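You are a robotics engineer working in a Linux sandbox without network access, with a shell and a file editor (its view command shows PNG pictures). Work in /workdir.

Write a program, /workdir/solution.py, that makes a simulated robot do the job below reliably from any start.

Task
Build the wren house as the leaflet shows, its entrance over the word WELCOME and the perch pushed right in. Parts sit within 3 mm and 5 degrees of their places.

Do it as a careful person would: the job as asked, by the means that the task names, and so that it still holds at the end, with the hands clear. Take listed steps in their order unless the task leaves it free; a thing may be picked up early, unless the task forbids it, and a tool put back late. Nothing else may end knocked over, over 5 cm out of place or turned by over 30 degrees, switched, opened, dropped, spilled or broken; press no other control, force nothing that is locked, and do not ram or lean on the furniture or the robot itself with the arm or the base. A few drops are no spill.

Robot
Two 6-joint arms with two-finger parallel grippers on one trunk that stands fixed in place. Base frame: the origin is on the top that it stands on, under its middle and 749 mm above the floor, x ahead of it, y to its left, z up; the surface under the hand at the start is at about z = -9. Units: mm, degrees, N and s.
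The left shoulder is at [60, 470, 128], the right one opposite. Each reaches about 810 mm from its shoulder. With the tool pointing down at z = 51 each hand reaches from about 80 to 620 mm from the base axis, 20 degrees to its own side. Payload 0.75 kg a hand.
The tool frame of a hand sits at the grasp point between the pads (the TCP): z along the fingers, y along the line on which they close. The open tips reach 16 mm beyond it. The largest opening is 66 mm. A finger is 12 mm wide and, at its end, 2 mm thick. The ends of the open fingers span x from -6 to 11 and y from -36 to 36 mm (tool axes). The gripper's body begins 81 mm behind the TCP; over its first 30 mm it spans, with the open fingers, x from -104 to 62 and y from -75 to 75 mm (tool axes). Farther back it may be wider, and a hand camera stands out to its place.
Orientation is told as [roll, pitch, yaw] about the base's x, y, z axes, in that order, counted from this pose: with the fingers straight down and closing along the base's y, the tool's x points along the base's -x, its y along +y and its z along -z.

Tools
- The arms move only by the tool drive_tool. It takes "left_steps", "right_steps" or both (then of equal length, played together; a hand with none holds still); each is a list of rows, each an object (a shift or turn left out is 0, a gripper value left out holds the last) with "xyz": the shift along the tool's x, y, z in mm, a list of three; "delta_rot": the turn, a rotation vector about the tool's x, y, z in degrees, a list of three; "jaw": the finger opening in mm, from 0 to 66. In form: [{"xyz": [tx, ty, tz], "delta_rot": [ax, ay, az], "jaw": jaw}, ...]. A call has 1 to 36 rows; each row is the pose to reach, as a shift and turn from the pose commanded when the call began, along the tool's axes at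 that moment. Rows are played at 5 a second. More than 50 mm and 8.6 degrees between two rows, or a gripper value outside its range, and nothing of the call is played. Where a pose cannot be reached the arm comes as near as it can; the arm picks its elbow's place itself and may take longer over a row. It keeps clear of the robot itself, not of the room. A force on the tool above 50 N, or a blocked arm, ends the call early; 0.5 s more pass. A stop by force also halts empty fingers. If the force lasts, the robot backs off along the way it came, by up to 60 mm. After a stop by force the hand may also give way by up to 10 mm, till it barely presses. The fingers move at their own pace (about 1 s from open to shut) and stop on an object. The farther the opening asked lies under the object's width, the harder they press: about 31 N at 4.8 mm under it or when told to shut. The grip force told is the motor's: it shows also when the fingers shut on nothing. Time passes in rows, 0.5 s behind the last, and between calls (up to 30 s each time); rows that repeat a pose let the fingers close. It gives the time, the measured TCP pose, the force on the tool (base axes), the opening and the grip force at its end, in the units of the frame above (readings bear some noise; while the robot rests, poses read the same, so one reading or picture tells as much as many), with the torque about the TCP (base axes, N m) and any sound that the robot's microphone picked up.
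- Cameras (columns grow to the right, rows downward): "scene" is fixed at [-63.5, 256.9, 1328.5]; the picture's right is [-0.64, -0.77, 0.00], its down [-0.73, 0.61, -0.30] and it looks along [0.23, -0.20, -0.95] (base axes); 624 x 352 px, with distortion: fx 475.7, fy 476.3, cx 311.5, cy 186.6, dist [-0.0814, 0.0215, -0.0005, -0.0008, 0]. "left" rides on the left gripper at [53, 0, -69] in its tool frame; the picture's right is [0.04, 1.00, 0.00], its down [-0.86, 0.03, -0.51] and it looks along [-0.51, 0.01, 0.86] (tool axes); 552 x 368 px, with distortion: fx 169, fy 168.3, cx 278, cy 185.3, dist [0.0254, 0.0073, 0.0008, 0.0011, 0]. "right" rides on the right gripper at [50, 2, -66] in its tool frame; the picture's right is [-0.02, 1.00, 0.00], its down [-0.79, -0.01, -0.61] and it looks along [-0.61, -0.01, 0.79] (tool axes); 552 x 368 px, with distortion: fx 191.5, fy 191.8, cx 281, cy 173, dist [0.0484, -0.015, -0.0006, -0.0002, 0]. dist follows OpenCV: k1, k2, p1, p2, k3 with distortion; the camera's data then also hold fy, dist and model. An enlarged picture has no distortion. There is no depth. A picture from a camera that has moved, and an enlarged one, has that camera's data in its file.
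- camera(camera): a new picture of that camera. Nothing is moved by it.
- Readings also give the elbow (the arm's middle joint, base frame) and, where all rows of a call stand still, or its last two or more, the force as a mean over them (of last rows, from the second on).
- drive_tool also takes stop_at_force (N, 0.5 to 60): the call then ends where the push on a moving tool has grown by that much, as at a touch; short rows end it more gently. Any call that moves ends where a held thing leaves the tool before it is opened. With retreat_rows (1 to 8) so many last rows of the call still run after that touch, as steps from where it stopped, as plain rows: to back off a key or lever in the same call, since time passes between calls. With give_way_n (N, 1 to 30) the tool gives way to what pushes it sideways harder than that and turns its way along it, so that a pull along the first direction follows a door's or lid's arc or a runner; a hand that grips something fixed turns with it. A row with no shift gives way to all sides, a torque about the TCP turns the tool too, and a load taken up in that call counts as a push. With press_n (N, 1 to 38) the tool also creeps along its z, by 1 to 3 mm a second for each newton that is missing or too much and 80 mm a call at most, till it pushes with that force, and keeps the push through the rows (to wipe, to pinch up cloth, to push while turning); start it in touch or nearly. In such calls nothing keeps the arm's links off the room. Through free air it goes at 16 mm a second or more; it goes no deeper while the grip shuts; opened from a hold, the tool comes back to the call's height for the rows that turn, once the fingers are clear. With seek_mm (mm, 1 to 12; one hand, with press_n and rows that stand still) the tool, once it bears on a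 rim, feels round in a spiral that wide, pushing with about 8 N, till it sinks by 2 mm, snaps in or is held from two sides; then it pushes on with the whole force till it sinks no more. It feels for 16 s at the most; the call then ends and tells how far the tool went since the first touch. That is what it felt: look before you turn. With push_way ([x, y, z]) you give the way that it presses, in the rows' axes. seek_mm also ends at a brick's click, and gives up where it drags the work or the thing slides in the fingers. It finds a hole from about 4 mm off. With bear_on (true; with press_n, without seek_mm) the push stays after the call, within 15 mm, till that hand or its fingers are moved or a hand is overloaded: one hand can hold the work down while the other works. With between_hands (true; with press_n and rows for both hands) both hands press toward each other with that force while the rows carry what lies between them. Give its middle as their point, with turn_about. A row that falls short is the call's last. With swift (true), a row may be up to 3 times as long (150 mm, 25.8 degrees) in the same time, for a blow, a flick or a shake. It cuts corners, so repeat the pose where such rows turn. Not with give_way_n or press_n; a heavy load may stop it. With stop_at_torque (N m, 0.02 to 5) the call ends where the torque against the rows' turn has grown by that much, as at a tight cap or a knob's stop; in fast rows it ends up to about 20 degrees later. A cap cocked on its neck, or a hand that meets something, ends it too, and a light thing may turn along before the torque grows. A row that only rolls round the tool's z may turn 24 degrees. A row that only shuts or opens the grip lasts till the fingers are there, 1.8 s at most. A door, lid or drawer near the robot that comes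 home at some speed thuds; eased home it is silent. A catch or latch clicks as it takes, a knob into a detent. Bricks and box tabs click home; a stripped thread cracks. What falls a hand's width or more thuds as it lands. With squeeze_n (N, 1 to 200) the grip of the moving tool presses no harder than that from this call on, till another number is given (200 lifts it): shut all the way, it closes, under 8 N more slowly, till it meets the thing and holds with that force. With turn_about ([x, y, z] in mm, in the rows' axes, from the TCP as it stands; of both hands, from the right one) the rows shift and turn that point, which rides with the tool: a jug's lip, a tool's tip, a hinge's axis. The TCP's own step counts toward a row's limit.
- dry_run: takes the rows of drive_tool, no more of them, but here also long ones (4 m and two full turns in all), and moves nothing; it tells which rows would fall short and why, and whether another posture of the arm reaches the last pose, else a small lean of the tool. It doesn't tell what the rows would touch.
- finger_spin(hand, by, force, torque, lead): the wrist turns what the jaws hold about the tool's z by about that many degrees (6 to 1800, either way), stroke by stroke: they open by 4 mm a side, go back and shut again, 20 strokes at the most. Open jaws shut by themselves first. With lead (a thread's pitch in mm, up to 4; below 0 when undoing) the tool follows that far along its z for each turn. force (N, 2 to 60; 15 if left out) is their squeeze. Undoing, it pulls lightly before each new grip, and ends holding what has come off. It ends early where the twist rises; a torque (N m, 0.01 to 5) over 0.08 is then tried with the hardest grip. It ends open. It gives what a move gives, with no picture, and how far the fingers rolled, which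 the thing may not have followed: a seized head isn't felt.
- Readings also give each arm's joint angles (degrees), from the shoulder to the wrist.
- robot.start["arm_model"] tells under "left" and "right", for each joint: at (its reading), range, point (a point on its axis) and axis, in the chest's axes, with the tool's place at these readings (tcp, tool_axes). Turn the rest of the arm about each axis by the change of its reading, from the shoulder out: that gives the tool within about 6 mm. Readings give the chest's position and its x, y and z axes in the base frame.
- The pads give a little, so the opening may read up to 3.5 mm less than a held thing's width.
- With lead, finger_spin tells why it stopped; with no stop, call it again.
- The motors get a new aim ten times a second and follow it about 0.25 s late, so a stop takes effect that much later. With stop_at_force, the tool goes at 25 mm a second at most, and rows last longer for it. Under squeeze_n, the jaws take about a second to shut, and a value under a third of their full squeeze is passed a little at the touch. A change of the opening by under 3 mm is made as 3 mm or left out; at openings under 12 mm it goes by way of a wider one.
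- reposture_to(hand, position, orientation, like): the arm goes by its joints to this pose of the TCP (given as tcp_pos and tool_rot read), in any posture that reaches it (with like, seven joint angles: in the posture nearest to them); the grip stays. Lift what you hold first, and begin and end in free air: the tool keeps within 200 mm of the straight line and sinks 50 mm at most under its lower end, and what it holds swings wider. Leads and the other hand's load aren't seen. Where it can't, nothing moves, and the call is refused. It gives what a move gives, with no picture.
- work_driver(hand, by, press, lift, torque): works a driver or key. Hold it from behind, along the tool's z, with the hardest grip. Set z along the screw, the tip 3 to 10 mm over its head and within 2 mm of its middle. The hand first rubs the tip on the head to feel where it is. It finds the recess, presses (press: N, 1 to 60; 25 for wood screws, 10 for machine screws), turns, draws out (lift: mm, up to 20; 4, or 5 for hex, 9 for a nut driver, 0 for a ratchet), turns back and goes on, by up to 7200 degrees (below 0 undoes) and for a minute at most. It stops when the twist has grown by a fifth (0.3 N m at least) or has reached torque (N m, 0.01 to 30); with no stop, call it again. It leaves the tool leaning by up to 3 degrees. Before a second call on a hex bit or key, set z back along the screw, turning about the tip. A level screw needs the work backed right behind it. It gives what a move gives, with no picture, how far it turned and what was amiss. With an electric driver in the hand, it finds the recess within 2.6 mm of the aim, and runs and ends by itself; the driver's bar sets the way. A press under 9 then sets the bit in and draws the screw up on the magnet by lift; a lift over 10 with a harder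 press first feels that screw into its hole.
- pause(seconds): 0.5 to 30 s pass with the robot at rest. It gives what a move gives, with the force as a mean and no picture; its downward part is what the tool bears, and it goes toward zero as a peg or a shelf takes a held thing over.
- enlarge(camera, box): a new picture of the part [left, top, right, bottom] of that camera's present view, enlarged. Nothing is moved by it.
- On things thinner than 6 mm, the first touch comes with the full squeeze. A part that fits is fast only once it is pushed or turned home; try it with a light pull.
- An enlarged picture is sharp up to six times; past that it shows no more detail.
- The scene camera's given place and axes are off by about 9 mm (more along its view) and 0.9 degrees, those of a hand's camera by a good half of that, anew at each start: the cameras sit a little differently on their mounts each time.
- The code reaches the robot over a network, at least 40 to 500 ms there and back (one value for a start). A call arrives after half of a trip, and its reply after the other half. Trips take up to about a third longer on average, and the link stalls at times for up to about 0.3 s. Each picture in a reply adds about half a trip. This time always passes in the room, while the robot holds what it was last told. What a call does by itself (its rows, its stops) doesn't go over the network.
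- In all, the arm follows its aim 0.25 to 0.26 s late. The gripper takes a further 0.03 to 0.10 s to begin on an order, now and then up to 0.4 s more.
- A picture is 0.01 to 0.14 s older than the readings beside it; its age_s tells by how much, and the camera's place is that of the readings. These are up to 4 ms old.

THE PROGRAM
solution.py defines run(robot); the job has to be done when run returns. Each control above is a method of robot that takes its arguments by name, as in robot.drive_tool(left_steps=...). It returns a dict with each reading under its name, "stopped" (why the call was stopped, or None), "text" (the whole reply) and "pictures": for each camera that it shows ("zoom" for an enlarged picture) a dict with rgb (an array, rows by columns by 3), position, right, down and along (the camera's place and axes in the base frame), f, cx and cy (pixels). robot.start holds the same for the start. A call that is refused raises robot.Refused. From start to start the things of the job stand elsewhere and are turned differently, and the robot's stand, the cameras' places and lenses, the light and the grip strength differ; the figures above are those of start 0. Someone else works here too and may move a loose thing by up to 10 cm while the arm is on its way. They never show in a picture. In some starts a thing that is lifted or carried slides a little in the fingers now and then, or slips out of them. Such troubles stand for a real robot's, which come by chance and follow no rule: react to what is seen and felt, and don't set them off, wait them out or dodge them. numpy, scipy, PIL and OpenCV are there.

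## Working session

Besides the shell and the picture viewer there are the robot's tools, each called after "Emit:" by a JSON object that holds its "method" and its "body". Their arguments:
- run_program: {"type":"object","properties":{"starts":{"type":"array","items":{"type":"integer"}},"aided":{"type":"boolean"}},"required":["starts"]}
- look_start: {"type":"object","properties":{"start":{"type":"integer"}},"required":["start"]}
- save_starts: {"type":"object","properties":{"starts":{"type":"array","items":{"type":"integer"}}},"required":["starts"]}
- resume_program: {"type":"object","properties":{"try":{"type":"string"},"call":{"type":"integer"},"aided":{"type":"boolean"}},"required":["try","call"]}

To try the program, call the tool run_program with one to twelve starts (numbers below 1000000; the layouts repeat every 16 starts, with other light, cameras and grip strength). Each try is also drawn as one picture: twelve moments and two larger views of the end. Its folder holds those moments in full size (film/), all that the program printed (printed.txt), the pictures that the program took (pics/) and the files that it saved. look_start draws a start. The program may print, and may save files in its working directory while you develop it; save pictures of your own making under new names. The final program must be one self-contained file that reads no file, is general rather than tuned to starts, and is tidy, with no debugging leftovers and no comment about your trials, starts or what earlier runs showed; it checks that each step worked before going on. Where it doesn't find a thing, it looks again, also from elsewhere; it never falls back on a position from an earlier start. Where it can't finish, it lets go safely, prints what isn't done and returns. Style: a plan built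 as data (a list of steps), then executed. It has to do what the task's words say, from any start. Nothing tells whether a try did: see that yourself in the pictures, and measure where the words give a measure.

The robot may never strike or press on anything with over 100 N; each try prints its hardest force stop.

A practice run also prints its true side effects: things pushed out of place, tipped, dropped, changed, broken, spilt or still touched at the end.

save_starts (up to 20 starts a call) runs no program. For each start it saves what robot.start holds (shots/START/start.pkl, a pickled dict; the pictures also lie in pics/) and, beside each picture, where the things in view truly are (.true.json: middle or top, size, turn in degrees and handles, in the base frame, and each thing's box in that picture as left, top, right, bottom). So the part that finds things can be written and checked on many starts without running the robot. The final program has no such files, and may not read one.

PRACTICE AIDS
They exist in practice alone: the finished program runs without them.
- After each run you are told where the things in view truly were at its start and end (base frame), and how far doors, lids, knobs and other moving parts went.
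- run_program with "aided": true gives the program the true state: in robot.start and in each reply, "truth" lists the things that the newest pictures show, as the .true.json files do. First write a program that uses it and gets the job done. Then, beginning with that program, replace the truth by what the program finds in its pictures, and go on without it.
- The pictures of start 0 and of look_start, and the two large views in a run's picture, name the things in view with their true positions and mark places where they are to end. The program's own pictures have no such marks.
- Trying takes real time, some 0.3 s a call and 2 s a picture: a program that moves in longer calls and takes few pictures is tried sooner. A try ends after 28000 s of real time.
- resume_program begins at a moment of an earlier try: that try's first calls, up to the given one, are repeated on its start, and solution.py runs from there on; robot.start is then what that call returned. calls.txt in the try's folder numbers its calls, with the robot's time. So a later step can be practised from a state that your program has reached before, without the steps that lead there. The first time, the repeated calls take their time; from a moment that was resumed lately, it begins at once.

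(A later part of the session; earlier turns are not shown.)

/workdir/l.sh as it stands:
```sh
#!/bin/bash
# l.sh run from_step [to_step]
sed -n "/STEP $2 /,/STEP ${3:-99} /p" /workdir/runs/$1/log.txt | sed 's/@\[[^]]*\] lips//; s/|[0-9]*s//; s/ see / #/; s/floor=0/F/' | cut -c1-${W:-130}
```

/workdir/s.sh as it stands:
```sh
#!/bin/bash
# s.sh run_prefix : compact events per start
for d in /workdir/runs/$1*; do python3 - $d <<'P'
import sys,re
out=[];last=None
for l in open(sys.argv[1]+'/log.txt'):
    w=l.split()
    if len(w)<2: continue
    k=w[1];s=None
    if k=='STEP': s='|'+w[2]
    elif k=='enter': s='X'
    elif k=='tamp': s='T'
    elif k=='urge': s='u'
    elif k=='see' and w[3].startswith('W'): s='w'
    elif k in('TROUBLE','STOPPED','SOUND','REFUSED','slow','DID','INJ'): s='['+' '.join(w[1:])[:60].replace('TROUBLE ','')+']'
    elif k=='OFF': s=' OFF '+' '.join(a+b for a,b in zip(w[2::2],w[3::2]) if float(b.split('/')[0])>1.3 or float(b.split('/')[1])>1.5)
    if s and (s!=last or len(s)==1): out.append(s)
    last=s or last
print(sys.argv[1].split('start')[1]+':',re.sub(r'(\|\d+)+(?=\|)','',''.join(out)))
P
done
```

Emit:
{"method": "run_program", "body": {"starts": [37,38,40,30,32,33], "aided": true}}

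```text
start 37: the program ran to its end; ended at 1667 s after 1045 calls; force stops 0; side effects: none; picture: runs/031_start37/film.png
truly, at the start (base frame, mm): wren house floor middle [383.0, -80.0, 7.0], turned -110.0 degrees; entrance gable middle [432.0, 215.0, 57.0], turned 85.0 degrees; plain gable middle [493.0, 210.0, 57.0], turned -95.0 degrees; side board middle [371.0, 281.0, 18.0], turned 85.0 degrees; side board middle [398.0, 233.0, 18.0], turned -95.0 degrees; side board middle [314.0, 285.0, 18.0], turned -95.0 degrees; side board middle [156.0, 174.0, 10.0], turned 15.0 degrees; roof slat middle [413.0, -222.0, 11.0], turned 93.0 degrees; roof slat middle [415.0, -285.0, 11.0], turned 85.0 degrees; roof slat middle [406.0, -343.0, 11.0], turned 90.0 degrees; roof slat middle [433.0, -412.0, 11.0], turned 84.0 degrees; ridge beam middle [245.0, -281.0, 19.0], turned 77.0 degrees; chimney pot middle [300.0, -254.0, 16.0], turned 8.0 degrees; perch middle [259.0, -400.0, 5.0], turned 85.0 degrees; wall rack middle [399.0, 218.0, 1.0], turned -95.0 degrees; roof rack middle [360.0, -321.0, -1.0], turned -95.0 degrees
truly, at the end (base frame, mm): wren house floor middle [246.0, -1.0, 7.0], turned -3.0 degrees; entrance gable middle [244.0, -40.0, 67.0], turned -3.0 degrees; side board middle [196.0, 17.0, 27.0], turned 87.0 degrees; roof slat middle [187.0, 17.0, 93.0], turned 177.0 degrees; roof slat middle [274.0, 12.0, 116.0], turned 177.0 degrees; roof slat middle [219.0, 15.0, 116.0], turned 177.0 degrees; roof slat middle [306.0, 9.0, 93.0], turned -3.0 degrees; ridge beam middle [246.0, 14.0, 130.0], turned 87.0 degrees; chimney pot middle [298.0, -155.0, 3.0], turned 9.0 degrees; perch middle [258.0, -404.0, 5.0], turned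 85.0 degrees; roof rack middle [359.0, -325.0, -1.0], turned -95.0 degrees; wall rack middle [398.0, 218.0, 1.0], turned -94.0 degrees
FAILED step 13 no hand can get at the pot

start 38: the program ran to its end; ended at 1179 s after 909 calls; force stops 0; side effects: none; picture: runs/031_start38/film.png
truly, at the start (base frame, mm): wren house floor middle [395.0, 16.0, 12.0], turned -169.0 degrees; entrance gable middle [458.0, 302.0, 66.0], turned 91.0 degrees; plain gable middle [393.0, 301.0, 66.0], turned 90.0 degrees; side board middle [344.0, 316.0, 24.0], turned -88.0 degrees; side board middle [324.0, 237.0, 24.0], turned 90.0 degrees; side board middle [263.0, 364.0, 24.0], turned -90.0 degrees; side board middle [264.0, 236.0, 24.0], turned -90.0 degrees; roof slat middle [430.0, -155.0, 17.0], turned 93.0 degrees; roof slat middle [430.0, -215.0, 17.0], turned 90.0 degrees; roof slat middle [422.0, -287.0, 17.0], turned 77.0 degrees; roof slat middle [430.0, -351.0, 17.0], turned 73.0 degrees; ridge beam middle [254.0, -209.0, 25.0], turned 98.0 degrees; chimney pot middle [288.0, -142.0, 22.0], turned -49.0 degrees; perch middle [274.0, -328.0, 10.0], turned -93.0 degrees; wall rack middle [358.0, 301.0, 6.0], turned -90.0 degrees; roof rack middle [366.0, -244.0, 4.0], turned -90.0 degrees
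truly, at the end (base frame, mm): wren house floor middle [253.0, 0.0, 12.0], turned -2.0 degrees; entrance gable middle [252.0, -41.0, 76.0], turned -2.0 degrees; plain gable middle [255.0, 72.0, 76.0], turned 178.0 degrees; side board middle [308.0, 13.0, 75.0], turned 89.0 degrees; side board middle [308.0, 13.0, 34.0], turned 89.0 degrees; roof slat middle [224.0, 16.0, 128.0], turned -1.0 degrees; roof slat middle [283.0, 15.0, 128.0], turned -1.0 degrees; roof slat middle [191.0, 18.0, 104.0], turned 179.0 degrees; roof slat middle [316.0, 13.0, 104.0], turned -1.0 degrees; ridge beam middle [254.0, 15.0, 143.0], turned 89.0 degrees; chimney pot middle [509.0, 10.0, 8.0], turned -129.0 degrees; perch middle [274.0, -328.0, 11.0], turned -93.0 degrees; wall rack middle [358.0, 301.0, 6.0], turned -90.0 degrees; roof rack middle [366.0, -244.0, 4.0], turned -90.0 degrees
FAILED step 13 no hand can get at the pot

start 40: the program ran to its end; ended at 1313 s after 1017 calls; force stops 0; side effects: wren perch is still touched; picture: runs/031_start40/film.png
truly, at the start (base frame, mm): wren house floor middle [437.0, -15.0, 8.0], turned 176.0 degrees; entrance gable middle [384.0, 269.0, 59.0], turned 95.0 degrees; plain gable middle [446.0, 275.0, 59.0], turned -85.0 degrees; side board middle [313.0, 324.0, 19.0], turned 95.0 degrees; side board middle [324.0, 203.0, 19.0], turned 95.0 degrees; side board middle [256.0, 319.0, 19.0], turned -85.0 degrees; side board middle [267.0, 198.0, 19.0], turned -85.0 degrees; roof slat middle [454.0, -168.0, 14.0], turned 98.0 degrees; roof slat middle [469.0, -222.0, 14.0], turned 101.0 degrees; roof slat middle [478.0, -302.0, 14.0], turned 88.0 degrees; roof slat middle [474.0, -383.0, 14.0],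 turned -76.0 degrees; ridge beam middle [255.0, -252.0, 13.0], turned 95.0 degrees; chimney pot middle [349.0, -193.0, 18.0], turned 50.0 degrees; perch middle [325.0, -353.0, 7.0], turned 83.0 degrees; wall rack middle [351.0, 266.0, 2.0], turned -85.0 degrees; roof rack middle [408.0, -271.0, 1.0], turned -83.0 degrees
truly, at the end (base frame, mm): wren house floor middle [266.0, -71.0, 8.0], turned 7.0 degrees; entrance gable middle [271.0, -111.0, 82.0], turned 7.0 degrees; plain gable middle [258.0, -4.0, 68.0], turned -173.0 degrees; side board middle [214.0, -64.0, 29.0], turned -83.0 degrees; side board middle [214.0, -63.0, 67.0], turned 97.0 degrees; roof slat middle [237.0, -59.0, 125.0], turned -168.0 degrees; roof slat middle [292.0, -52.0, 125.0], turned -178.0 degrees; roof slat middle [324.0, -49.0, 102.0], turned 2.0 degrees; roof slat middle [205.0, -63.0, 102.0], turned -168.0 degrees; ridge beam middle [264.0, -54.0, 139.0], turned 97.0 degrees; chimney pot middle [264.0, -51.0, 164.0], turned 94.0 degrees; perch middle [286.0, -514.0, 211.0], turned 158.0 degrees; wall rack middle [351.0, 266.0, 2.0], turned -85.0 degrees; roof rack middle [409.0, -273.0, 1.0], turned -83.0 degrees
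FAILED step 14 there is no room to put the perch down

start 30: the program ran to its end; ended at 1267 s after 1030 calls; force stops 0; side effects: none; picture: runs/031_start30/film.png
truly, at the start (base frame, mm): wren house floor middle [383.0, -23.0, 8.0], turned 85.0 degrees; entrance gable middle [397.0, 283.0, 65.0], turned 86.0 degrees; plain gable middle [467.0, 278.0, 65.0], turned -94.0 degrees; side board middle [327.0, 355.0, 21.0], turned 86.0 degrees; side board middle [319.0, 219.0, 21.0], turned 86.0 degrees; side board middle [263.0, 359.0, 21.0], turned -94.0 degrees; side board middle [255.0, 223.0, 21.0], turned -94.0 degrees; roof slat middle [388.0, -160.0, 13.0], turned 89.0 degrees; roof slat middle [393.0, -229.0, 13.0], turned 86.0 degrees; roof slat middle [389.0, -288.0, 13.0], turned 85.0 degrees; roof slat middle [398.0, -351.0, 13.0], turned 84.0 degrees; ridge beam middle [217.0, -218.0, 22.0], turned 86.0 degrees; chimney pot middle [257.0, -149.0, 19.0], turned -84.0 degrees; perch middle [238.0, -349.0, 6.0], turned 106.0 degrees; roof rack middle [332.0, -254.0, -1.0], turned -94.0 degrees; wall rack middle [360.0, 285.0, 2.0], turned -94.0 degrees
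truly, at the end (base frame, mm): wren house floor middle [253.0, 4.0, 8.0], turned 1.0 degrees; entrance gable middle [253.0, -40.0, 76.0], turned 1.0 degrees; plain gable middle [252.0, 80.0, 76.0], turned -179.0 degrees; side board middle [195.0, 20.0, 32.0], turned -89.0 degrees; side board middle [310.0, 21.0, 32.0], turned 91.0 degrees; side board middle [195.0, 20.0, 75.0], turned 91.0 degrees; roof slat middle [320.0, 21.0, 106.0], turned 1.0 degrees; roof slat middle [284.0, 20.0, 131.0], turned -179.0 degrees; roof slat middle [221.0, 20.0, 131.0], turned -179.0 degrees; roof slat middle [185.0, 19.0, 106.0], turned 1.0 degrees; ridge beam middle [253.0, 21.0, 147.0], turned -89.0 degrees; chimney pot middle [253.0, 20.0, 176.0], turned -75.0 degrees; perch middle [254.0, -63.0, 52.0], turned -177.0 degrees; wall rack middle [359.0, 285.0, 2.0], turned -93.0 degrees; roof rack middle [331.0, -256.0, -1.0], turned -94.0 degrees

start 32: the program ran to its end; ended at 734 s after 595 calls; force stops 10, the hardest at 64 N; side effects: wren slat0 is still touched; wren roof board was pushed out of place; picture: runs/031_start32/film.png
truly, at the start (base frame, mm): wren house floor middle [334.0, -75.0, 7.0], turned -94.0 degrees; entrance gable middle [370.0, 228.0, 61.0], turned 87.0 degrees; plain gable middle [406.0, 223.0, 61.0], turned -96.0 degrees; side board middle [303.0, 295.0, 19.0], turned 87.0 degrees; side board middle [296.0, 167.0, 19.0], turned 87.0 degrees; side board middle [243.0, 298.0, 19.0], turned -93.0 degrees; side board middle [236.0, 170.0, 19.0], turned -93.0 degrees; roof slat middle [389.0, -192.0, 12.0], turned 88.0 degrees; roof slat middle [375.0, -273.0, 12.0], turned 88.0 degrees; roof slat middle [372.0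, -334.0, 12.0], turned 88.0 degrees; roof slat middle [366.0, -417.0, 12.0], turned 70.0 degrees; ridge beam middle [200.0, -263.0, 20.0], turned 88.0 degrees; chimney pot middle [254.0, -260.0, 17.0], turned -41.0 degrees; perch middle [221.0, -359.0, 5.0], turned 104.0 degrees; wall rack middle [335.0, 229.0, 1.0], turned -93.0 degrees; roof rack middle [315.0, -301.0, -1.0], turned -92.0 degrees
truly, at the end (base frame, mm): wren house floor middle [376.0, -310.0, 7.0], turned -18.0 degrees; entrance gable middle [363.0, -349.0, 71.0], turned -18.0 degrees; plain gable middle [398.0, -242.0, 71.0], turned 162.0 degrees; side board middle [329.0, -279.0, 69.0], turned -108.0 degrees; side board middle [433.0, -313.0, 69.0], turned 72.0 degrees; side board middle [329.0, -279.0, 29.0], turned 72.0 degrees; side board middle [432.0, -313.0, 29.0], turned -108.0 degrees; roof slat middle [283.0, -515.0, 214.0], turned -21.0 degrees; roof slat middle [396.0, -508.0, 12.0], turned 73.0 degrees; roof slat middle [378.0, -566.0, 12.0], turned 73.0 degrees; roof slat middle [349.0, -644.0, 12.0], turned 54.0 degrees; ridge beam middle [378.0, -303.0, 147.0], turned -108.0 degrees; chimney pot middle [284.0, -461.0, 17.0], turned -57.0 degrees; perch middle [224.0, -555.0, 5.0], turned 88.0 degrees; roof rack middle [330.0, -521.0, -1.0], turned -108.0 degrees; wall rack middle [335.0, 231.0, 1.0], turned -93.0 degrees
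FAILED step 9 the right arm stopped in row 8 (right hand): the force on the tool passed its limit at 50 N (the readings are from after the stop); the commanded pose is now the measured one

start 33: the program ran to its end; ended at 1216 s after 810 calls; force stops 0; side effects: wren slat2 is still touched; picture: runs/031_start33/film.png
truly, at the start (base frame, mm): wren house floor middle [368.0, -30.0, 12.0], turned -87.0 degrees; entrance gable middle [388.0, 279.0, 66.0], turned 90.0 degrees; plain gable middle [454.0, 280.0, 66.0], turned -90.0 degrees; side board middle [341.0, 259.0, 24.0], turned -83.0 degrees; side board middle [317.0, 214.0, 24.0], turned 90.0 degrees; side board middle [256.0, 344.0, 24.0], turned -90.0 degrees; side board middle [256.0, 214.0, 24.0], turned -90.0 degrees; roof slat middle [421.0, -142.0, 15.0], turned 93.0 degrees; roof slat middle [412.0, -231.0, 15.0], turned 94.0 degrees; roof slat middle [416.0, -296.0, 15.0], turned 93.0 degrees; roof slat middle [413.0, -361.0, 15.0], turned 88.0 degrees; ridge beam middle [241.0, -227.0, 24.0], turned 90.0 degrees; chimney pot middle [282.0, -265.0, 21.0], turned 73.0 degrees; perch middle [278.0, -328.0, 9.0], turned 100.0 degrees; roof rack middle [360.0, -261.0, 3.0], turned -90.0 degrees; wall rack middle [352.0, 279.0, 6.0], turned -90.0 degrees
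truly, at the end (base frame, mm): wren house floor middle [259.0, 22.0, 12.0], turned 5.0 degrees; entrance gable middle [262.0, -20.0, 76.0], turned 6.0 degrees; plain gable middle [252.0, 94.0, 76.0], turned -175.0 degrees; side board middle [312.0, 42.0, 75.0], turned -85.0 degrees; side board middle [203.0, 32.0, 75.0], turned 95.0 degrees; side board middle [312.0, 42.0, 34.0], turned 95.0 degrees; side board middle [203.0, 32.0, 34.0], turned 95.0 degrees; roof slat middle [430.0, 62.0, 0.0], turned -179.0 degrees; roof slat middle [194.0, 31.0, 105.0], turned -175.0 degrees; roof slat middle [283.0, -518.0, 211.0], turned -22.0 degrees; roof slat middle [321.0, 43.0, 105.0], turned 5.0 degrees; ridge beam middle [332.0, -40.0, 35.0], turned -160.0 degrees; chimney pot middle [283.0, -262.0, 21.0], turned 74.0 degrees; perch middle [281.0, -325.0, 9.0], turned 101.0 degrees; wall rack middle [353.0, 279.0, 6.0], turned -90.0 degrees; roof rack middle [361.0, -256.0, 3.0], turned -89.0 degrees
FAILED step 11 there is no room to put the slat down
```

```bash
cd /workdir && ./s.sh 031 | cut -c1-1500
```

```text
30: |2[INJ move plain gable [467.4 281.5 -2.8] believed [446.6 259.]w[the plain gable had been moved]|8XXX|11[INJ drop at [ 350.4 -166.6 167.5]][SOUND heard: thud][left the tool][DID refind [ 0.9 -0.5 0. 341.8 0.5 0.9 0.1 -140.8 -0. -0. 1.]w[the slat had been moved]|13[INJ move pot [ 259.5 -147.9 -4.1] believed [ 271.3 -177.1 -4]w[the pot had been moved][DID refind [ 1. -0. 0. 259.3 0. 1. 0. -148. -0. -0. 1. -4.2]][INJ drop at [252.9 16.7 212.3]][left the tool][DID reckon]|14[INJ drop at [ 244.6 -137. 43.9]][left the tool]w[DID reckon][DID refind [ 1. -0. -0.1 230. 0.1 0.2 1. -125.7 -0. -1. 0.2 ]www|15 OFF boa1.3/1.6 per0.9/1.7
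32: |2[INJ move plain gable [411.5 223.1 -3.9] believed [420.6 123.]w[the plain gable had been moved][the left hand finds no place to look from][DID refind [ -0.1 1. -0. 411.3 -1. -0.1 0. 222.8 0. 0. 1. -3]|7Xw|8X|9[INJ move floor [253.6 -1.6 6.8] believed [352. 2.5 6.8]]ww[the house doesn't show where it should][STOPPED stopped in row 26 (right hand): the force on the too][the right arm stopped in row 26 (right hand): the fo][STOPPED stopped in row 6 (right hand): the force on the tool][the right arm stopped in row 6 (right hand): the for][STOPPED stopped in row 6 (right hand): the force on the tool][the right arm stopped in row 6 (right hand): the for][STOPPED stopped in row 6 (right hand): the force on the tool][the right arm stopped in row 6 (right hand): the for][STOPPED stopped in row 7 (right hand): the force on the tool][the right arm stopped in row 7 (right hand): the for][STOPPED stopped in row 8 (right hand): the force on the tool][the right arm stopped in row 8 (right hand): the for][STOPPED stopped in row 7 (right hand): the force on the tool][the right arm stopped in row 7 (right hand): the for][STOPPED stopped in row 7 (right hand): the force on the tool][the right arm stopped in row 7 (right hand): the for][STOPPED stopped in row 8 (right hand): the force on the tool][the right arm stopped in row 8 (right hand): the for][STOPPED stopped in row 8 (right hand): the force on the tool][the right arm stopped in row 8 (right hand): the for]
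33: |1w|2[INJ move plain gable [454.4 280.6 2.9] believed [428.8 195.8]w[the plain gable had been moved][DID refind [ 0. 1. -0. 454.8 -1. 0. -0. 280.7 -0. 0. 1. 2.9]]|3ww|7wXX|9[INJ move floor [255.8 1.6 13.1] believed [227.8 91.7 13.1]]w[the house doesn't show where it should][DID set_down][DID refind [ 1. -0.1 0. 259.3 0.1 1. 0. 18.7 -0. -0. 1. 13.4]www|11[INJ drop at [360.4 -96.4 167.7]][SOUND heard: thud][left the tool][DID refind [ -0.6 -0.8 -0. 365.2 0.8 -0.6 0.1 -91.4 -0.1 0.1][there is no room to put the slat down]
37: |1w|3w|5[INJ move board [153.9 175.1 -9.7] believed [186.2 186.3 -9.7]w[the board had been moved]w[the board had been moved]X|8uu|9[INJ move slat [ 432.7 -411.9 4.8] believed [ 429.3 -460. 4.8]w[the slat had been moved][DID refind [ 0.1 -1. 0. 432.2 1. 0.1 -0. -411.4 0. 0. 1. 5.3][INJ drop at [ 432.3 -410.9 53.6]][left the tool][DID refind [ 0.1 -1. -0. 432.1 1. 0.1 -0. -411.5 0. 0. 1. 5.]|11X|13[INJ drop at [ 311.6 -190.8 105.9]][SOUND heard: thud][left the tool][DID refind [ 1. 0. -0.1 298.9 0.1 -0. 1. -170.7 -0. -1. -0. ][no hand can get at the pot][DID refind [ 1. 0. -0.1 298.8 0.1 -0. 1. -170.5 -0. -1. -0. ][no hand can get at the pot][DID refind [ 1. 0. -0.1 298.8 0.1 -0. 1. -170.6 0. -1. -0. 0][no hand can get at the pot][DID refind [ 1. 0. -0.1 298.8 0.1 -0. 1. -170.5 -0. -1. -0. ][no hand can get at the pot][DID refind [ 1. 0. -0.1 298.7 0.1 -0. 1. -170.5 0. -1. -0. 0][no hand can get at the pot][DID refind [ 1. 0. -0.2 298.8 0.2 -0. 1. -170.5 0. -1. -0. 1][no hand can get at the pot][DID refind [ 1. 0. -0.1 298.7 0.1 -0. 1. -170.5 0. -1. -0. 0][no hand can get at the pot][DID refind [ 1. 0. -0.2 298.8 0.2 -0. 1. -170.5 0. -1. -0. 1][no hand can get at the pot][DID refind [ 1. 0. -0.2 298.8 0.2 -0. 1. -170.6 0. -1. -0. 0][no hand can get at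 the pot]
38: |2[INJ move floor [255.1 -5.2 16.1] believed [227.5 28. 16.1]]w[the floor had been moved]|4[INJ move board [327.9 232.4 6.3] believed [386. 234.7 6.3]]w[the board had been moved][DID refind [ 0. -1. 0. 326.1 1. 0. -0. 232.4 0. 0. 1. 5.9]]w|5w|10ww|11w|12[INJ drop at [ 421.5 -180.2 115.2]][left the tool][DID refind [ 0.9 -0.3 0.1 426.2 0.3 1. 0.1 -170.1 -0.1 -0. 1]|13[INJ drop at [287.2 -75.2 189.7]][SOUND heard: thud][left the tool][DID refind [ 0.7 -0. -0.7 523.8 0.7 0. 0.7 -8.2 0. -1. 0. 9.][no hand can get at the pot][the left hand finds no place to look from][DID refind [ 0.7 -0. -0.7 523.8 0.7 0. 0.7 -7.9 0. -1. 0. 9.][no hand can get at the pot][the left hand finds no place to look from][DID refind [ 0.7 -0. -0.7 523.6 0.7 0. 0.7 -7.9 0. -1. 0. 9.][no hand can get at the pot][the left hand finds no place to look from][DID refind [ 0.7 -0. -0.7 523.8 0.7 0. 0.7 -7.8 -0. -1. 0. 9][no hand can get at the pot][the left hand finds no place to look from][DID refind [ 0.7 -0. -0.7 523.8 0.7 0. 0.7 -7.7 -0. -1. 0. 9][no hand can get at the pot][the left hand finds no place to look from][DID refind [ 0.7 -0. -0.7 523.8 0.7 0. 0.7 -7.9 0. -1. 0. 9.][no hand can get at the pot][the left hand finds no place to look from][DID refind [ 0.7 -0. -0.7 523.9 0.7 0. 0.7 -7.9 -0. -1. 0. 9][no hand can get at the pot][the left hand finds no place to look from][DID refind [ 0.7 -0. -0.7 523.7 0.7 0. 0.7 -7.7 0. -1. 0. 9.][no hand can get at the pot][the left hand finds no place to look f
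40: |2[INJ move floor [257.2 -1.8 6.5] believed [194.4 -11.3 6.5]]w[the floor had been moved][the right hand finds no place to look from][DID refind [ 1. 0. 0. 257.6 -0. 1. 0. -2.6 -0. -0. 1. 6.7]]|6XXwX|7[INJ move board [308.6 326.1 -3.9] believed [284.3 345.7 -3.9]w[the board had been moved]ww|11[INJ drop at [ 448.2 -167.3 54.6]][left the tool][DID refind [ -0.1 -1. 0. 447.9 1. -0.1 -0. -167.9 0. 0. 1. 7]|12wX|13[INJ drop at [ 343.7 -172.8 85.8]][left the tool][DID refind [ 1. -0. 0. 337.9 0. 1. 0. -181.9 -0. -0. 1. -1.4]|14[INJ drop at [255.9 -68.6 45.3]][left the tool][there is no room to put the perch down]
```

```bash
cd /workdir && W=150 ./l.sh 031_start33 9 | head -90
```

```text
603 STEP 9 first lower roof slat real 1103 cpu 107
603 INJ move floor [255.8   1.6  13.1] believed [227.8  91.7  13.1]
603 grasp right 8.2 jaw 61 tip [ 0.   0.  -1.5] z [ 0.  -0.5 -0.9] q [ 54.  45.  53.  45.  74. 148.]
608 #102 slat=0.97 @[422. -140.9 8.7 92.6]
611 #103 slat=0.97 @[422. -140.6 8.7 92.7]
613 #104 slat=0.96 @[422.2 -140.7 8.7 92.5]
615 grip 39.5
623 #105 WWF.14 slat=0.88  [-4.2 -0.5 37.7] [-3.3 -0.8 45. ] ang [3.6 -1.3 -0.5] d[0.9 0. 1.3 -0.5 2.4 -0.4]
623 TROUBLE the house doesn't show where it should
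624 grip 39.5
631 #106 slat=0.92 lips [164.6 -28.8 25.3] [156.7 -29.3 18.8] ang [-2. -34.6 4.8] d[0.2 0. 1.6 -0.4 2.5 -0.3]
639 #107 slat=0.88 @[430.4 62.7 -6.1 0.6]
639 DID set_down 
657 DID refind [  1.   -0.1   0.  259.3   0.1   1.    0.   18.7  -0.   -0.    1.   13.4]
657 TRUTH [259.3  18.7  11.4] [{'name': 'wren house floor', 'centre': [258.0, 18.0, 12.0], 'size': [163.0, 183.0, 33.0], 'yaw': 5.0, 'tilt': 0, 'foot_
657 grasp right 9.4 jaw 61 tip [ 0.  12.2 -1.5] z [ 0.  -0.5 -0.9] q [ 47.  44.  56.  44.  86. 134.]
661 #108 slat=0.95 @[415.4 -359.3 8.9 88.1]
664 #109 slat=0.96 @[415.2 -359.2 8.9 88.1]
667 #110 slat=0.94 @[415.2 -359.3 9. 88.2]
669 grip 39.5
676 #111 WWF.59 slat=0.89  [-2.6 -2.4 37. ] [-1.5 -2.4 36.1] ang [-0.4 -0.4 -0.6] d[-0.7 0.1 -1.5 -0.6 -0.5 0.8]
679 #112 WWF.58 slat=0.90  [0.3 -0.2 20.6] [0.3 -0.2 20.4] ang [-0.1 0.3 0. ] d[-0.7 0.1 -1.5 -0.7 -0.5 0.8]
685 #113 F.58 slat=0.90  [-0.2 -0.2 15.7] [-0.4 -0.2 15.7] ang [0. 0.2 0.1] d[-0.9 0.1 -1.5 -0.7 -0.5 0.7]
688 #114 WWF.57 slat=0.90  [-0.2 0.4 8.4] [-0.4 0.4 8.2] ang [-0.1 0.1 0.1] d[-0.5 0.1 -1.5 -0.7 -0.5 0.7]
691 #115 F.65 slat=0.91  [-0.1 0.4 0.3] [-0.4 0.4 0.6] ang [0.2 -0.5 0.1] d[-0.5 0.2 -1.4 -1. -0.5 0.5]
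696 #116 F.70 slat=0.90  [0.8 0.3 0.2] [0.8 0.3 0.1] ang [-0. -0.5 -0. ] d[0.7 0.1 -0.2 0. -0.5 -0.1]
696 letgo
696 STEP 10 second lower roof slat real 1389 cpu 176
696 grasp right 7.6 jaw 61 tip [ 0.  12.2 -1.5] z [ 0.  -0.3 -0.9] q [ 86.  15. 101. -44.  44.   9.]
700 #117 slat=0.95 @[413.4 -224.1 8.9 94.6]
703 #118 slat=0.92 @[413.6 -224.2 9. 94.7]
707 #119 slat=0.81 @[413.3 -224.4 9.1 94.8]
709 grip 39.5
716 #120 F.66 slat=0.85  [-0.4 -0.3 32.8] [-1.9 -0.3 32.5] ang [-0.2 -0.3 0.8] d[0.1 0.1 -0.4 -0.2 0. -0.4]
719 #121 F.70 slat=0.92  [-0.4 -1. 21. ] [-0.8 -1. 20.8] ang [-0.1 0. 0.2] d[0. 0.1 -0.2 -0.3 0. -0.3]
723 #122 F.70 slat=0.90  [-0.2 0.2 15.3] [-0.4 0.2 15. ] ang [-0.2 0.1 0.1] d[-0. 0. -0.2 -0.3 -0. -0.3]
727 #123 F.67 slat=0.93  [-0.1 0.6 7.1] [-0.5 0.6 7.3] ang [0.1 0.1 0.2] d[-0.2 0. -0.1 -0.2 -0.1 -0.3]
730 #124 F.65 slat=0.93  [-0.5 -0.6 -0.2] [-0.8 -0.6 0.3] ang [0.3 -0.3 0.1] d[-0.1 0. -0.2 -0.2 -0.1 -0.3]
735 #125 F.74 slat=0.94  [-0.6 -0.6 -0.3] [-0.7 -0.6 0.2] ang [0.2 -0.3 0. ] d[-0.5 -0.3 -0.1 0.2 -0.3 0.1]
735 letgo
735 STEP 11 first upper roof slat real 1476 cpu 189
735 grasp right 5.1 jaw 61 tip [0.  0.  0.3] z [ 0.  0. -1.] q [ 84.  30.  70. -36.  77.  -4.]
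739 #126 slat=0.96 @[419.5 -288.7 8.8 94.2]
742 #127 slat=0.96 @[419.8 -288.5 8.8 94.2]
746 #128 slat=0.97 @[420. -288.5 8.8 94.2]
748 grip 39.5
752 INJ drop at [360.4 -96.4 167.7]
753 SOUND heard: thud
754 grip 0.0
754 TROUBLE left the tool
755 grip 0.0
776 DID refind [ -0.6  -0.8  -0.  365.2   0.8  -0.6   0.1 -91.4  -0.1   0.1   1.    1.5]
776 TRUTH [365.1 -90.7   6. ] [{'name': 'roof slat', 'centre': [430.0, 62.0, 0.0], 'size': [41.0, 163.0, 9.0], 'yaw': -179.0, 'tilt': 0, 'foot_top_z':
776 grasp right 35.9 jaw 53 tip [ 0.  12.2  2.8] z [ 0.  -0.5 -0.9] q [ 79.  10. 105. -42.  31.   3.]
776 grasp right 21.6 jaw 53 tip [  0.  -12.2  -1.5] z [ 0.   0.6 -0.8] q [  75.    7.  114.  -54.   15. -168.]
782 #129 slat=0.97 @[364.8 -91.6 1.2 125.9]
785 #130 slat=0.96 @[364.5 -91.6 1.1 126. ]
794 #131 slat=0.94 @[365.2 -92.3 1.1 125.7]
796 grip 39.8
797 TROUBLE there is no room to put the slat down
798 grip 39.8
798 TROUBLE there is no room to put the slat down
799 grip 39.8
799 TROUBLE there is no room to put the slat down
800 grip 39.5
800 TROUBLE there is no room to put the slat down
801 grip 39.5
801 TROUBLE there is no room to put the slat down
802 grip 39.5
802 TROUBLE there is no room to put the slat down
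803 grip 39.5
803 TROUBLE there is no room to put the slat down
804 grip 39.5
804 TROUBLE there is no room to put the slat down
805 grip 39.5
805 TROUBLE there is no room to put the slat down
805 FAILED there is no room to put the slat down
805 TROUBLE there is no room to put the slat down
```

```bash
cd /workdir && cat src/f_survey.py
```

```text
# ---------------------------------------------------------------- first survey

PLAN_CORNER = np.array([60., -540., 0.])


def plan_grid(step, z):
    """Points all over the work top at one height: rows along x, columns along y."""
    x, y = np.meshgrid(np.arange(PLAN_CORNER[0], 680., step), np.arange(PLAN_CORNER[1], 540., step), indexing="ij")
    return np.stack([x, y, np.full_like(x, z)], -1)


def landmarks(picture):
    """Distinct spots of a picture, found as they look from above: places, turns, looks and rays."""
    step, camera = 1.1, picture.camera()
    grid = plan_grid(step, 10.)
    seen = apply(inv(camera), grid)
    uv = picture.project(seen)
    usable = picture.shows(seen, 6) & (picture.sample(picture.fingers(), uv) == 0)
    grey = np.log(picture.smooth + 40) @ np.float32([0.7, 0.5, -0.2])
    above = cv2.normalize(picture.sample(grey, uv), None, 0, 255, cv2.NORM_MINMAX, cv2.CV_8U)
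    spots, looks = cv2.SIFT_create(1200, 4, 0.012, 8, 1.4, enable_precise_upscale=True).detectAndCompute(above, usable.astype(np.uint8))
    places = grid[0, 0] + step * np.array([(s.pt[1], s.pt[0], 0) for s in spots]).reshape(-1, 3)
    return places, np.array([s.angle for s in spots]), looks, unit(apply(inv(camera), places))


def shared_rays(first, second):
    (places1, turns1, looks1, rays1), (places2, turns2, looks2, rays2) = first, second
    if min(len(places1), len(places2)) < 10:
        return rays1[:0], rays2[:0]
    unlike = 1 - unit(np.sqrt(looks1)) @ unit(np.sqrt(looks2)).T
    unlike[(cdist(places1, places2) > 110) | (abs(wrap(turns1[:, None] - turns2)) > 30)] = 0.2
    best, two = unlike.argmin(1), np.partition(unlike, 1, 1)
    sure = (two[:, 0] < 0.6 * two[:, 1]) & (two[:, 0] < 0.07) & (unlike.argmin(0)[best] == np.arange(len(best)))
    return rays1[sure], rays2[best[sure]]


def calibrate(belief, pictures):
    """Corrects joint readings and camera mounts so that the rays to the same spots meet."""
    marks = [landmarks(picture) for picture in pictures]
    pairs = [(i, j, *shared_rays(marks[i], marks[j])) for i, j in combinations(range(len(pictures)), 2)]
    pairs = [pair for pair in pairs if len(pair[2]) >= 5]
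    prior = belief.mean.copy()
    for tolerance in np.geomspace(0.1, 0.003, 16):
        cameras = [picture.camera() for picture in pictures]
        motions = [picture.hand.camera_motions(picture.q) for picture in pictures]
        for picture, motion in zip(pictures, motions):
            motion[:, picture.hand.play] = 0
        H, g, agreed = np.zeros_like(belief.cov), np.zeros_like(prior), 0
        for i, j, rays1, rays2 in pairs:
            d1, d2 = rays1 @ cameras[i][:3, :3].T, rays2 @ cameras[j][:3, :3].T
            m1, m2 = np.cross(cameras[i][:3, 3], d1), np.cross(cameras[j][:3, 3], d2)
            baseline = cameras[j][:3, 3] - cameras[i][:3, 3]
            lever = np.linalg.norm(np.c_[np.cross(baseline, d1), np.cross(baseline, d2)], axis=1) + 5
            miss = (d1 * m2 + d2 * m1).sum(1) / lever
            J = np.c_[np.cross(d1, d2), np.cross(d1, m2) + np.cross(m1, d2)] / lever[:, None] @ (motions[i] - motions[j])
            weight = 1 / (1 + (miss / tolerance) ** 2) ** 2 / 0.004 ** 2 / (1 + len(miss) / 15)
            H, g, agreed = H + (J.T * weight) @ J, g - J.T @ (weight * miss), agreed + (abs(miss) < tolerance).sum()
        belief.step(prior, H, g)
    belief.cov = belief.posterior(H / 3)
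    return agreed


def colour_cast(pictures):
    """The shift of hue under which a camera's view of the work top looks most like the known paints."""
    grid, hues = plan_grid(22., 5.)[2:20], []
    for picture in pictures:
        seen = apply(inv(picture.camera()), grid)
        uv = picture.project(seen)
        usable = picture.shows(seen) & (picture.sample(picture.fingers(), uv) == 0) & (np.linalg.norm(seen, axis=-1) < 420)
        hues.append(hue(picture.sample(picture.smooth, uv))[usable])
    casts = np.array(list(product(np.arange(-0.12, 0.121, 0.02), repeat=2)))
    return max(casts, key=lambda cast: np.log(paint_odds(np.vstack(hues) - cast)[:, (WOOD, TABLE)].sum(1) + 0.05).mean() - 25 * cast @ cast)


class Chart:
    """Level slices through the room that tell how much each spot looks like a paint, from all sides."""

    STEP = 2.5

    def __init__(self, pictures):
        self.pictures, self.slices = pictures, {}
        self.images = [(picture.paints(), picture.fingers()) for picture in pictures]

    def blot(self, solid):
        """Leaves out of the chart what a known thing covers."""
        self.slices = {}
        for picture, (_, covered) in zip(self.pictures, self.images):
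            seen = apply(inv(picture.camera()), solid.outward(solid.shape.hull))
            if picture.shows(seen).any():
                cv2.fillConvexPoly(covered, cv2.convexHull(picture.project(seen).astype(np.int32)), 1)

    def slice(self, z):
        """Paint shares at one height, and the weight of the views behind them."""
        z = 6 * round(z / 6)
        if z not in self.slices:
            grid = plan_grid(self.STEP, z).astype(np.float32)
            shares, total = 0., 0.
            for picture, (image, covered) in zip(self.pictures, self.images):
                seen = cv2.transform(grid, inv(picture.camera())[:3])
                uv, distance = picture.project(seen), np.linalg.norm(seen, axis=-1)
                weight = np.minimum(picture.f[0] / distance, 1) * ((picture.frame[2, 3] - z) / distance) ** 2
                weight = (weight * picture.shows(seen) * (picture.sample(covered, uv) == 0)).astype(np.float32)
                shares, total = shares + picture.sample(image, uv) * weight[..., None], total + weight
            self.slices[z] = shares / 255 / (total[..., None] + 0.05), total
        return self.slices[z]

    def contrast(self, paint, z, half, M, side):
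        """How much more of a paint there is in a rectangle than round it, for each cell of a turned grid."""
        cells = np.maximum(np.rint(half / self.STEP - 0.8), 1).astype(int)
        beside = np.rint((half * 1.06 + 5) / self.STEP).astype(int)
        turned = cv2.warpAffine(self.slice(z)[0][..., paint] ** 2, M[::-1][:, (1, 0, 2)], (side, side),
                                flags=cv2.WARP_INVERSE_MAP | cv2.INTER_LINEAR)
        ends, flanks = cv2.blur(turned, (2 * cells[1] + 1, 3)), cv2.blur(turned, (3, 2 * cells[0] + 1))
        around = [np.roll(band, k * beside[axis], axis) for axis, band in enumerate((ends, flanks)) for k in (-1, 1)]
        return cv2.blur(turned, 2 * cells[::-1] + 1) - 0.5 * np.max(around, 0) - 0.1 * sum(around)

    def guesses(self, shape, rest, scale, supports, count):
        """The likeliest poses of a shape that lies turned by rest on one of the heights."""
        points = shape.points[shape.paints == shape.paint] @ rest.T * scale
        foot = np.r_[(points.min(0) + points.max(0))[:2] / 2, points[:, 2].min()]
        points = points - foot
        top, half = points[:, 2].max(), points.max(0)[:2]
        levels = [(z, abs(points[points[:, 2] > z]).max(0)[:2]) for z in ([top - 4] if top < 80 else top * np.r_[0.62, 0.76, 0.88])]
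        grid, found = plan_grid(self.STEP, 0), []
        side, (di, dj) = int(np.hypot(*grid.shape[:2])), (half / self.STEP + 2).astype(int)
        for support, angle in product(supports, np.arange(0, 180, 4 if half.max() > 15 else 45)):
            R = rot(z=angle)
            M = np.c_[R[:2, :2], np.array(grid.shape[:2]) / 2 - R[:2, :2] @ (side / 2, side / 2)]
            score = sum(self.contrast(shape.paint, support + z, section, M, side) for z, section in levels) / len(levels)
            for _ in range(count):
                i, j = np.unravel_index(score.argmax(), score.shape)
                found.append((score[i, j], pose((*(grid[0, 0, :2] + self.STEP * M @ (i, j, 1)), support), R)))
                score[max(i - di, 0):i + di, max(j - dj, 0):j + dj] = 0
        kept = []
        for score, T in sorted(found, key=lambda f: -f[0]):
            if score > 0.1 and len(kept) < count and all((abs(apply(inv(K), T[:3, 3])[:2]) > 0.6 * half + 5).any() for _, K in kept):
                kept.append((score, T))
        return [(score, T @ pose(-foot, rest)) for score, T in kept]


def best_views(pictures, solid, count=6):
    def worth(picture):
        seen = apply(inv(picture.camera()), solid.outward(solid.shape.points[::97]))
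        free = picture.shows(seen) & (picture.sample(picture.fingers(), picture.project(seen)) == 0)
        return free.mean() * picture.f[0] / np.linalg.norm(seen, axis=1).mean()

    return sorted(pictures, key=worth)[-count:]


def backing(world, pictures, part, counts=None):
    """The share of a part's edge points (of those that count) that the pictures bear out."""
    hits = [np.zeros(20)]
    for outline in world.outlines(pictures, part.family()):
        outline.search(3)
        hits.append(outline.hits(2.)[counts(outline.points) if counts else slice(None)])
    return np.concatenate(hits).mean()


def face_right(world, pictures, part):
    """Turns a part round if the edges that tell its two sides apart show better that way."""
    solid, views, trials = part.solid(), best_views(pictures, part.solid(), 8), []
    options = [pose(solid.middle, rot(z=angle)) @ pose(-solid.middle) @ solid.T for angle in (0, 180)]
    edges = [cKDTree(apply(T, part.shape.points * solid.scale)) for T in options]

    def telling(points):
        return np.max([tree.query(part.solid().outward(points))[0] for tree in edges], 0) > 1.2

    for T in options:
        part.put(None, T, RESTING / 3)
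        trials.append(backing(world, views, part, telling))
    part.put(None, options[np.argmax(trials)], RESTING / 3, pose(solid.middle))


def entrance_shows(world, pictures, gable):
    kind, gable.kind = gable.kind, "entrance gable"
    share = backing(world, best_views(pictures, gable.solid(), 8), gable, lambda points: (abs(points - (0, 0, 68)) < (23, 20, 35)).all(1))
    gable.kind = kind
    return share


def find(world, chart, kind, count, rests, heights, sigmas=RESTING):
    """Up to count poses at which a part of this kind shows and no known part lies."""
    probe, found = world.probe, []
    probe.kind = kind
    others = [part.solid() for part in world.parts]
    for rest in rests:
        for score, T in chart.guesses(probe.shape, rest, world.scale(), world.table + np.array(heights), 2 * count + 7):
            size = world.belief.mean[world.size]
            probe.put(None, T, sigmas, pose(apply(T, probe.shape.middle)))
            if not any(probe.solid().overlaps(other) for other in others):
                views = best_views(chart.pictures, probe.solid())
                world.align(views, probe)
                found.append((0.8 * backing(world, views, probe) + 0.3 * score, probe.solid()))
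            world.belief.mean[world.size] = size
    kept = []
    for share, solid in sorted(found, key=lambda f: -f[0]):
        sunk = others and solid.lowest() < world.table + min(heights) - 8
        if share > 0.48 and not sunk and len(kept) < count and not any(solid.overlaps(other) for other in others + kept):
            kept.append(solid)
    return kept


# Kind (both gables count as plain at first), how many there are, and how high over the work top it may lie in its rack.
STOCK = [("slat", 4, (10, 16, 22)), ("floor", 1, (-6, 0, 6)), ("plain gable", 2, (1, 8)), ("board", 4, (1, 8)),
         ("beam", 1, (1, 8)), ("pot", 1, (1, 8)), ("perch", 1, (1, 8))]
TWO_FACED = ("floor", "perch", *GABLES)

# The ways that a part can lie, the usual one first.
RESTS = {"floor": [rot()], "slat": [rot()], "board": [rot(), rot(x=90)], "perch": [rot(x=-90), rot(x=90)],
         **dict.fromkeys((*GABLES, "beam", "pot"), [rot(), rot(x=90), rot(x=-90)])}


def take_stock(world, pictures):
    """Finds the parts that aren't known yet; tells the kinds of which some are still missing."""
    def wanted(kind, count):
        return count - sum(part.kind == kind for part in world.parts)

    chart, again = Chart(pictures), bool(world.parts)
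    for kind, count, heights in STOCK:
        rests = RESTS[kind][:3 if again or kind == "perch" else 1]
        solids = find(world, chart, kind, wanted(kind, count), rests, heights) if wanted(kind, count) else []
        if solids and not world.parts:
            world.belief.loosen(world.size, [1.], 0.)
            world.belief.mean[world.size] = 100 * (np.median([solid.scale for solid in solids]) - 1)
            world.table = np.median([solid.lowest() for solid in solids]) - np.median(heights)
        for solid in solids:
            part = Part(world, kind)
            part.put(None, solid.T, RESTING)
            world.parts.append(part)
            chart.blot(solid)
    world.see(pictures)
    for part in world.parts:
        if part.kind in TWO_FACED:
            face_right(world, pictures, part)
    world.see(pictures)
    world.parts = [part for part in world.parts if backing(world, best_views(pictures, part.solid()), part) > 0.6]
    return [kind for kind, count, _ in STOCK if wanted(kind, count)]


def find_again(world, pictures, part):
    world.parts.remove(part)
    chart = Chart(pictures)
    for known in world.parts:
        if known.shape.paint == part.shape.paint or known.kind != "floor":
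            chart.blot(known.solid())
    solids = find(world, chart, part.kind, 1, RESTS[part.kind], (1, 7, 13, 19), FALLEN)
    world.parts.append(part)
    if solids:
        part.put(None, solids[0].T, FALLEN / 2, pose(solids[0].middle))
        world.see(pictures)
        if part.kind in TWO_FACED:
            face_right(world, pictures, part)
            part.loosen(FALLEN / 6)
            world.see(pictures)
    return bool(solids)


def find_house(world, pictures, floor):
    """Tries the floor, with all that it bears, at all places near the one where it was."""
    start, views, trials = floor.pose(), best_views(pictures[::2], floor.solid(), 3), []
    for x, y, angle in product(range(-90, 91, 30), range(-90, 91, 30), (-25, 0, 25)):
        floor.put(None, nudge(start, np.array([x, y, 0, 0, 0, angle])), NUDGED * 12)
        world.align(views, floor)
        trials.append((backing(world, views, floor), floor.pose()))
    share, T = max(trials, key=lambda trial: trial[0])
    floor.put(None, T if share > 0.55 else start, NUDGED * 3)
    if share > 0.55:
        world.see(pictures)
    return share > 0.55


def free_ground(chart, floor, table):
    """For each cell of the chart, how far it is from anything but the work top and the house's floor."""
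    grid = plan_grid(chart.STEP, table + 10)
    free = (chart.slice(table + 10)[0][..., WOOD] < 0.45) & (chart.slice(table + 10)[0][..., TABLE] > 0.25)
    free |= floor.gaps(grid.reshape(-1, 3), 12).reshape(free.shape) < 10
    free = cv2.morphologyEx(free.astype(np.uint8), cv2.MORPH_CLOSE, np.ones((3, 3)))
    return chart.STEP * (cv2.distanceTransform(free, cv2.DIST_L2, 5) - cv2.distanceTransform(1 - free, cv2.DIST_L2, 5))


def leaflet(chart, floor, table):
    """The leaflet, found by the line behind the house's floor at which white begins."""
    grid, shares = plan_grid(chart.STEP, table), chart.slice(table)[0]
    white = cv2.blur(shares[..., WHITE] - shares[..., TABLE], (31, 11))
    rise = (np.roll(white, -6, 0) - np.roll(white, 6, 0)) * (grid[..., 0] > floor[0] + 60)
    columns = [abs(grid[0, :, 1] - floor[1] - y).argmin() for y in (-60, 60)]
    a, b = (grid[rise[:, j].argmax(), j] for j in columns)
    angle = np.clip(np.degrees((a[0] - b[0]) / 120), -12, 12)
    return [Solid(LEAFLET, pose((a + b) / 2, rot(z=angle)))] if rise[:, columns].max(0).min() > 0.15 else []
```

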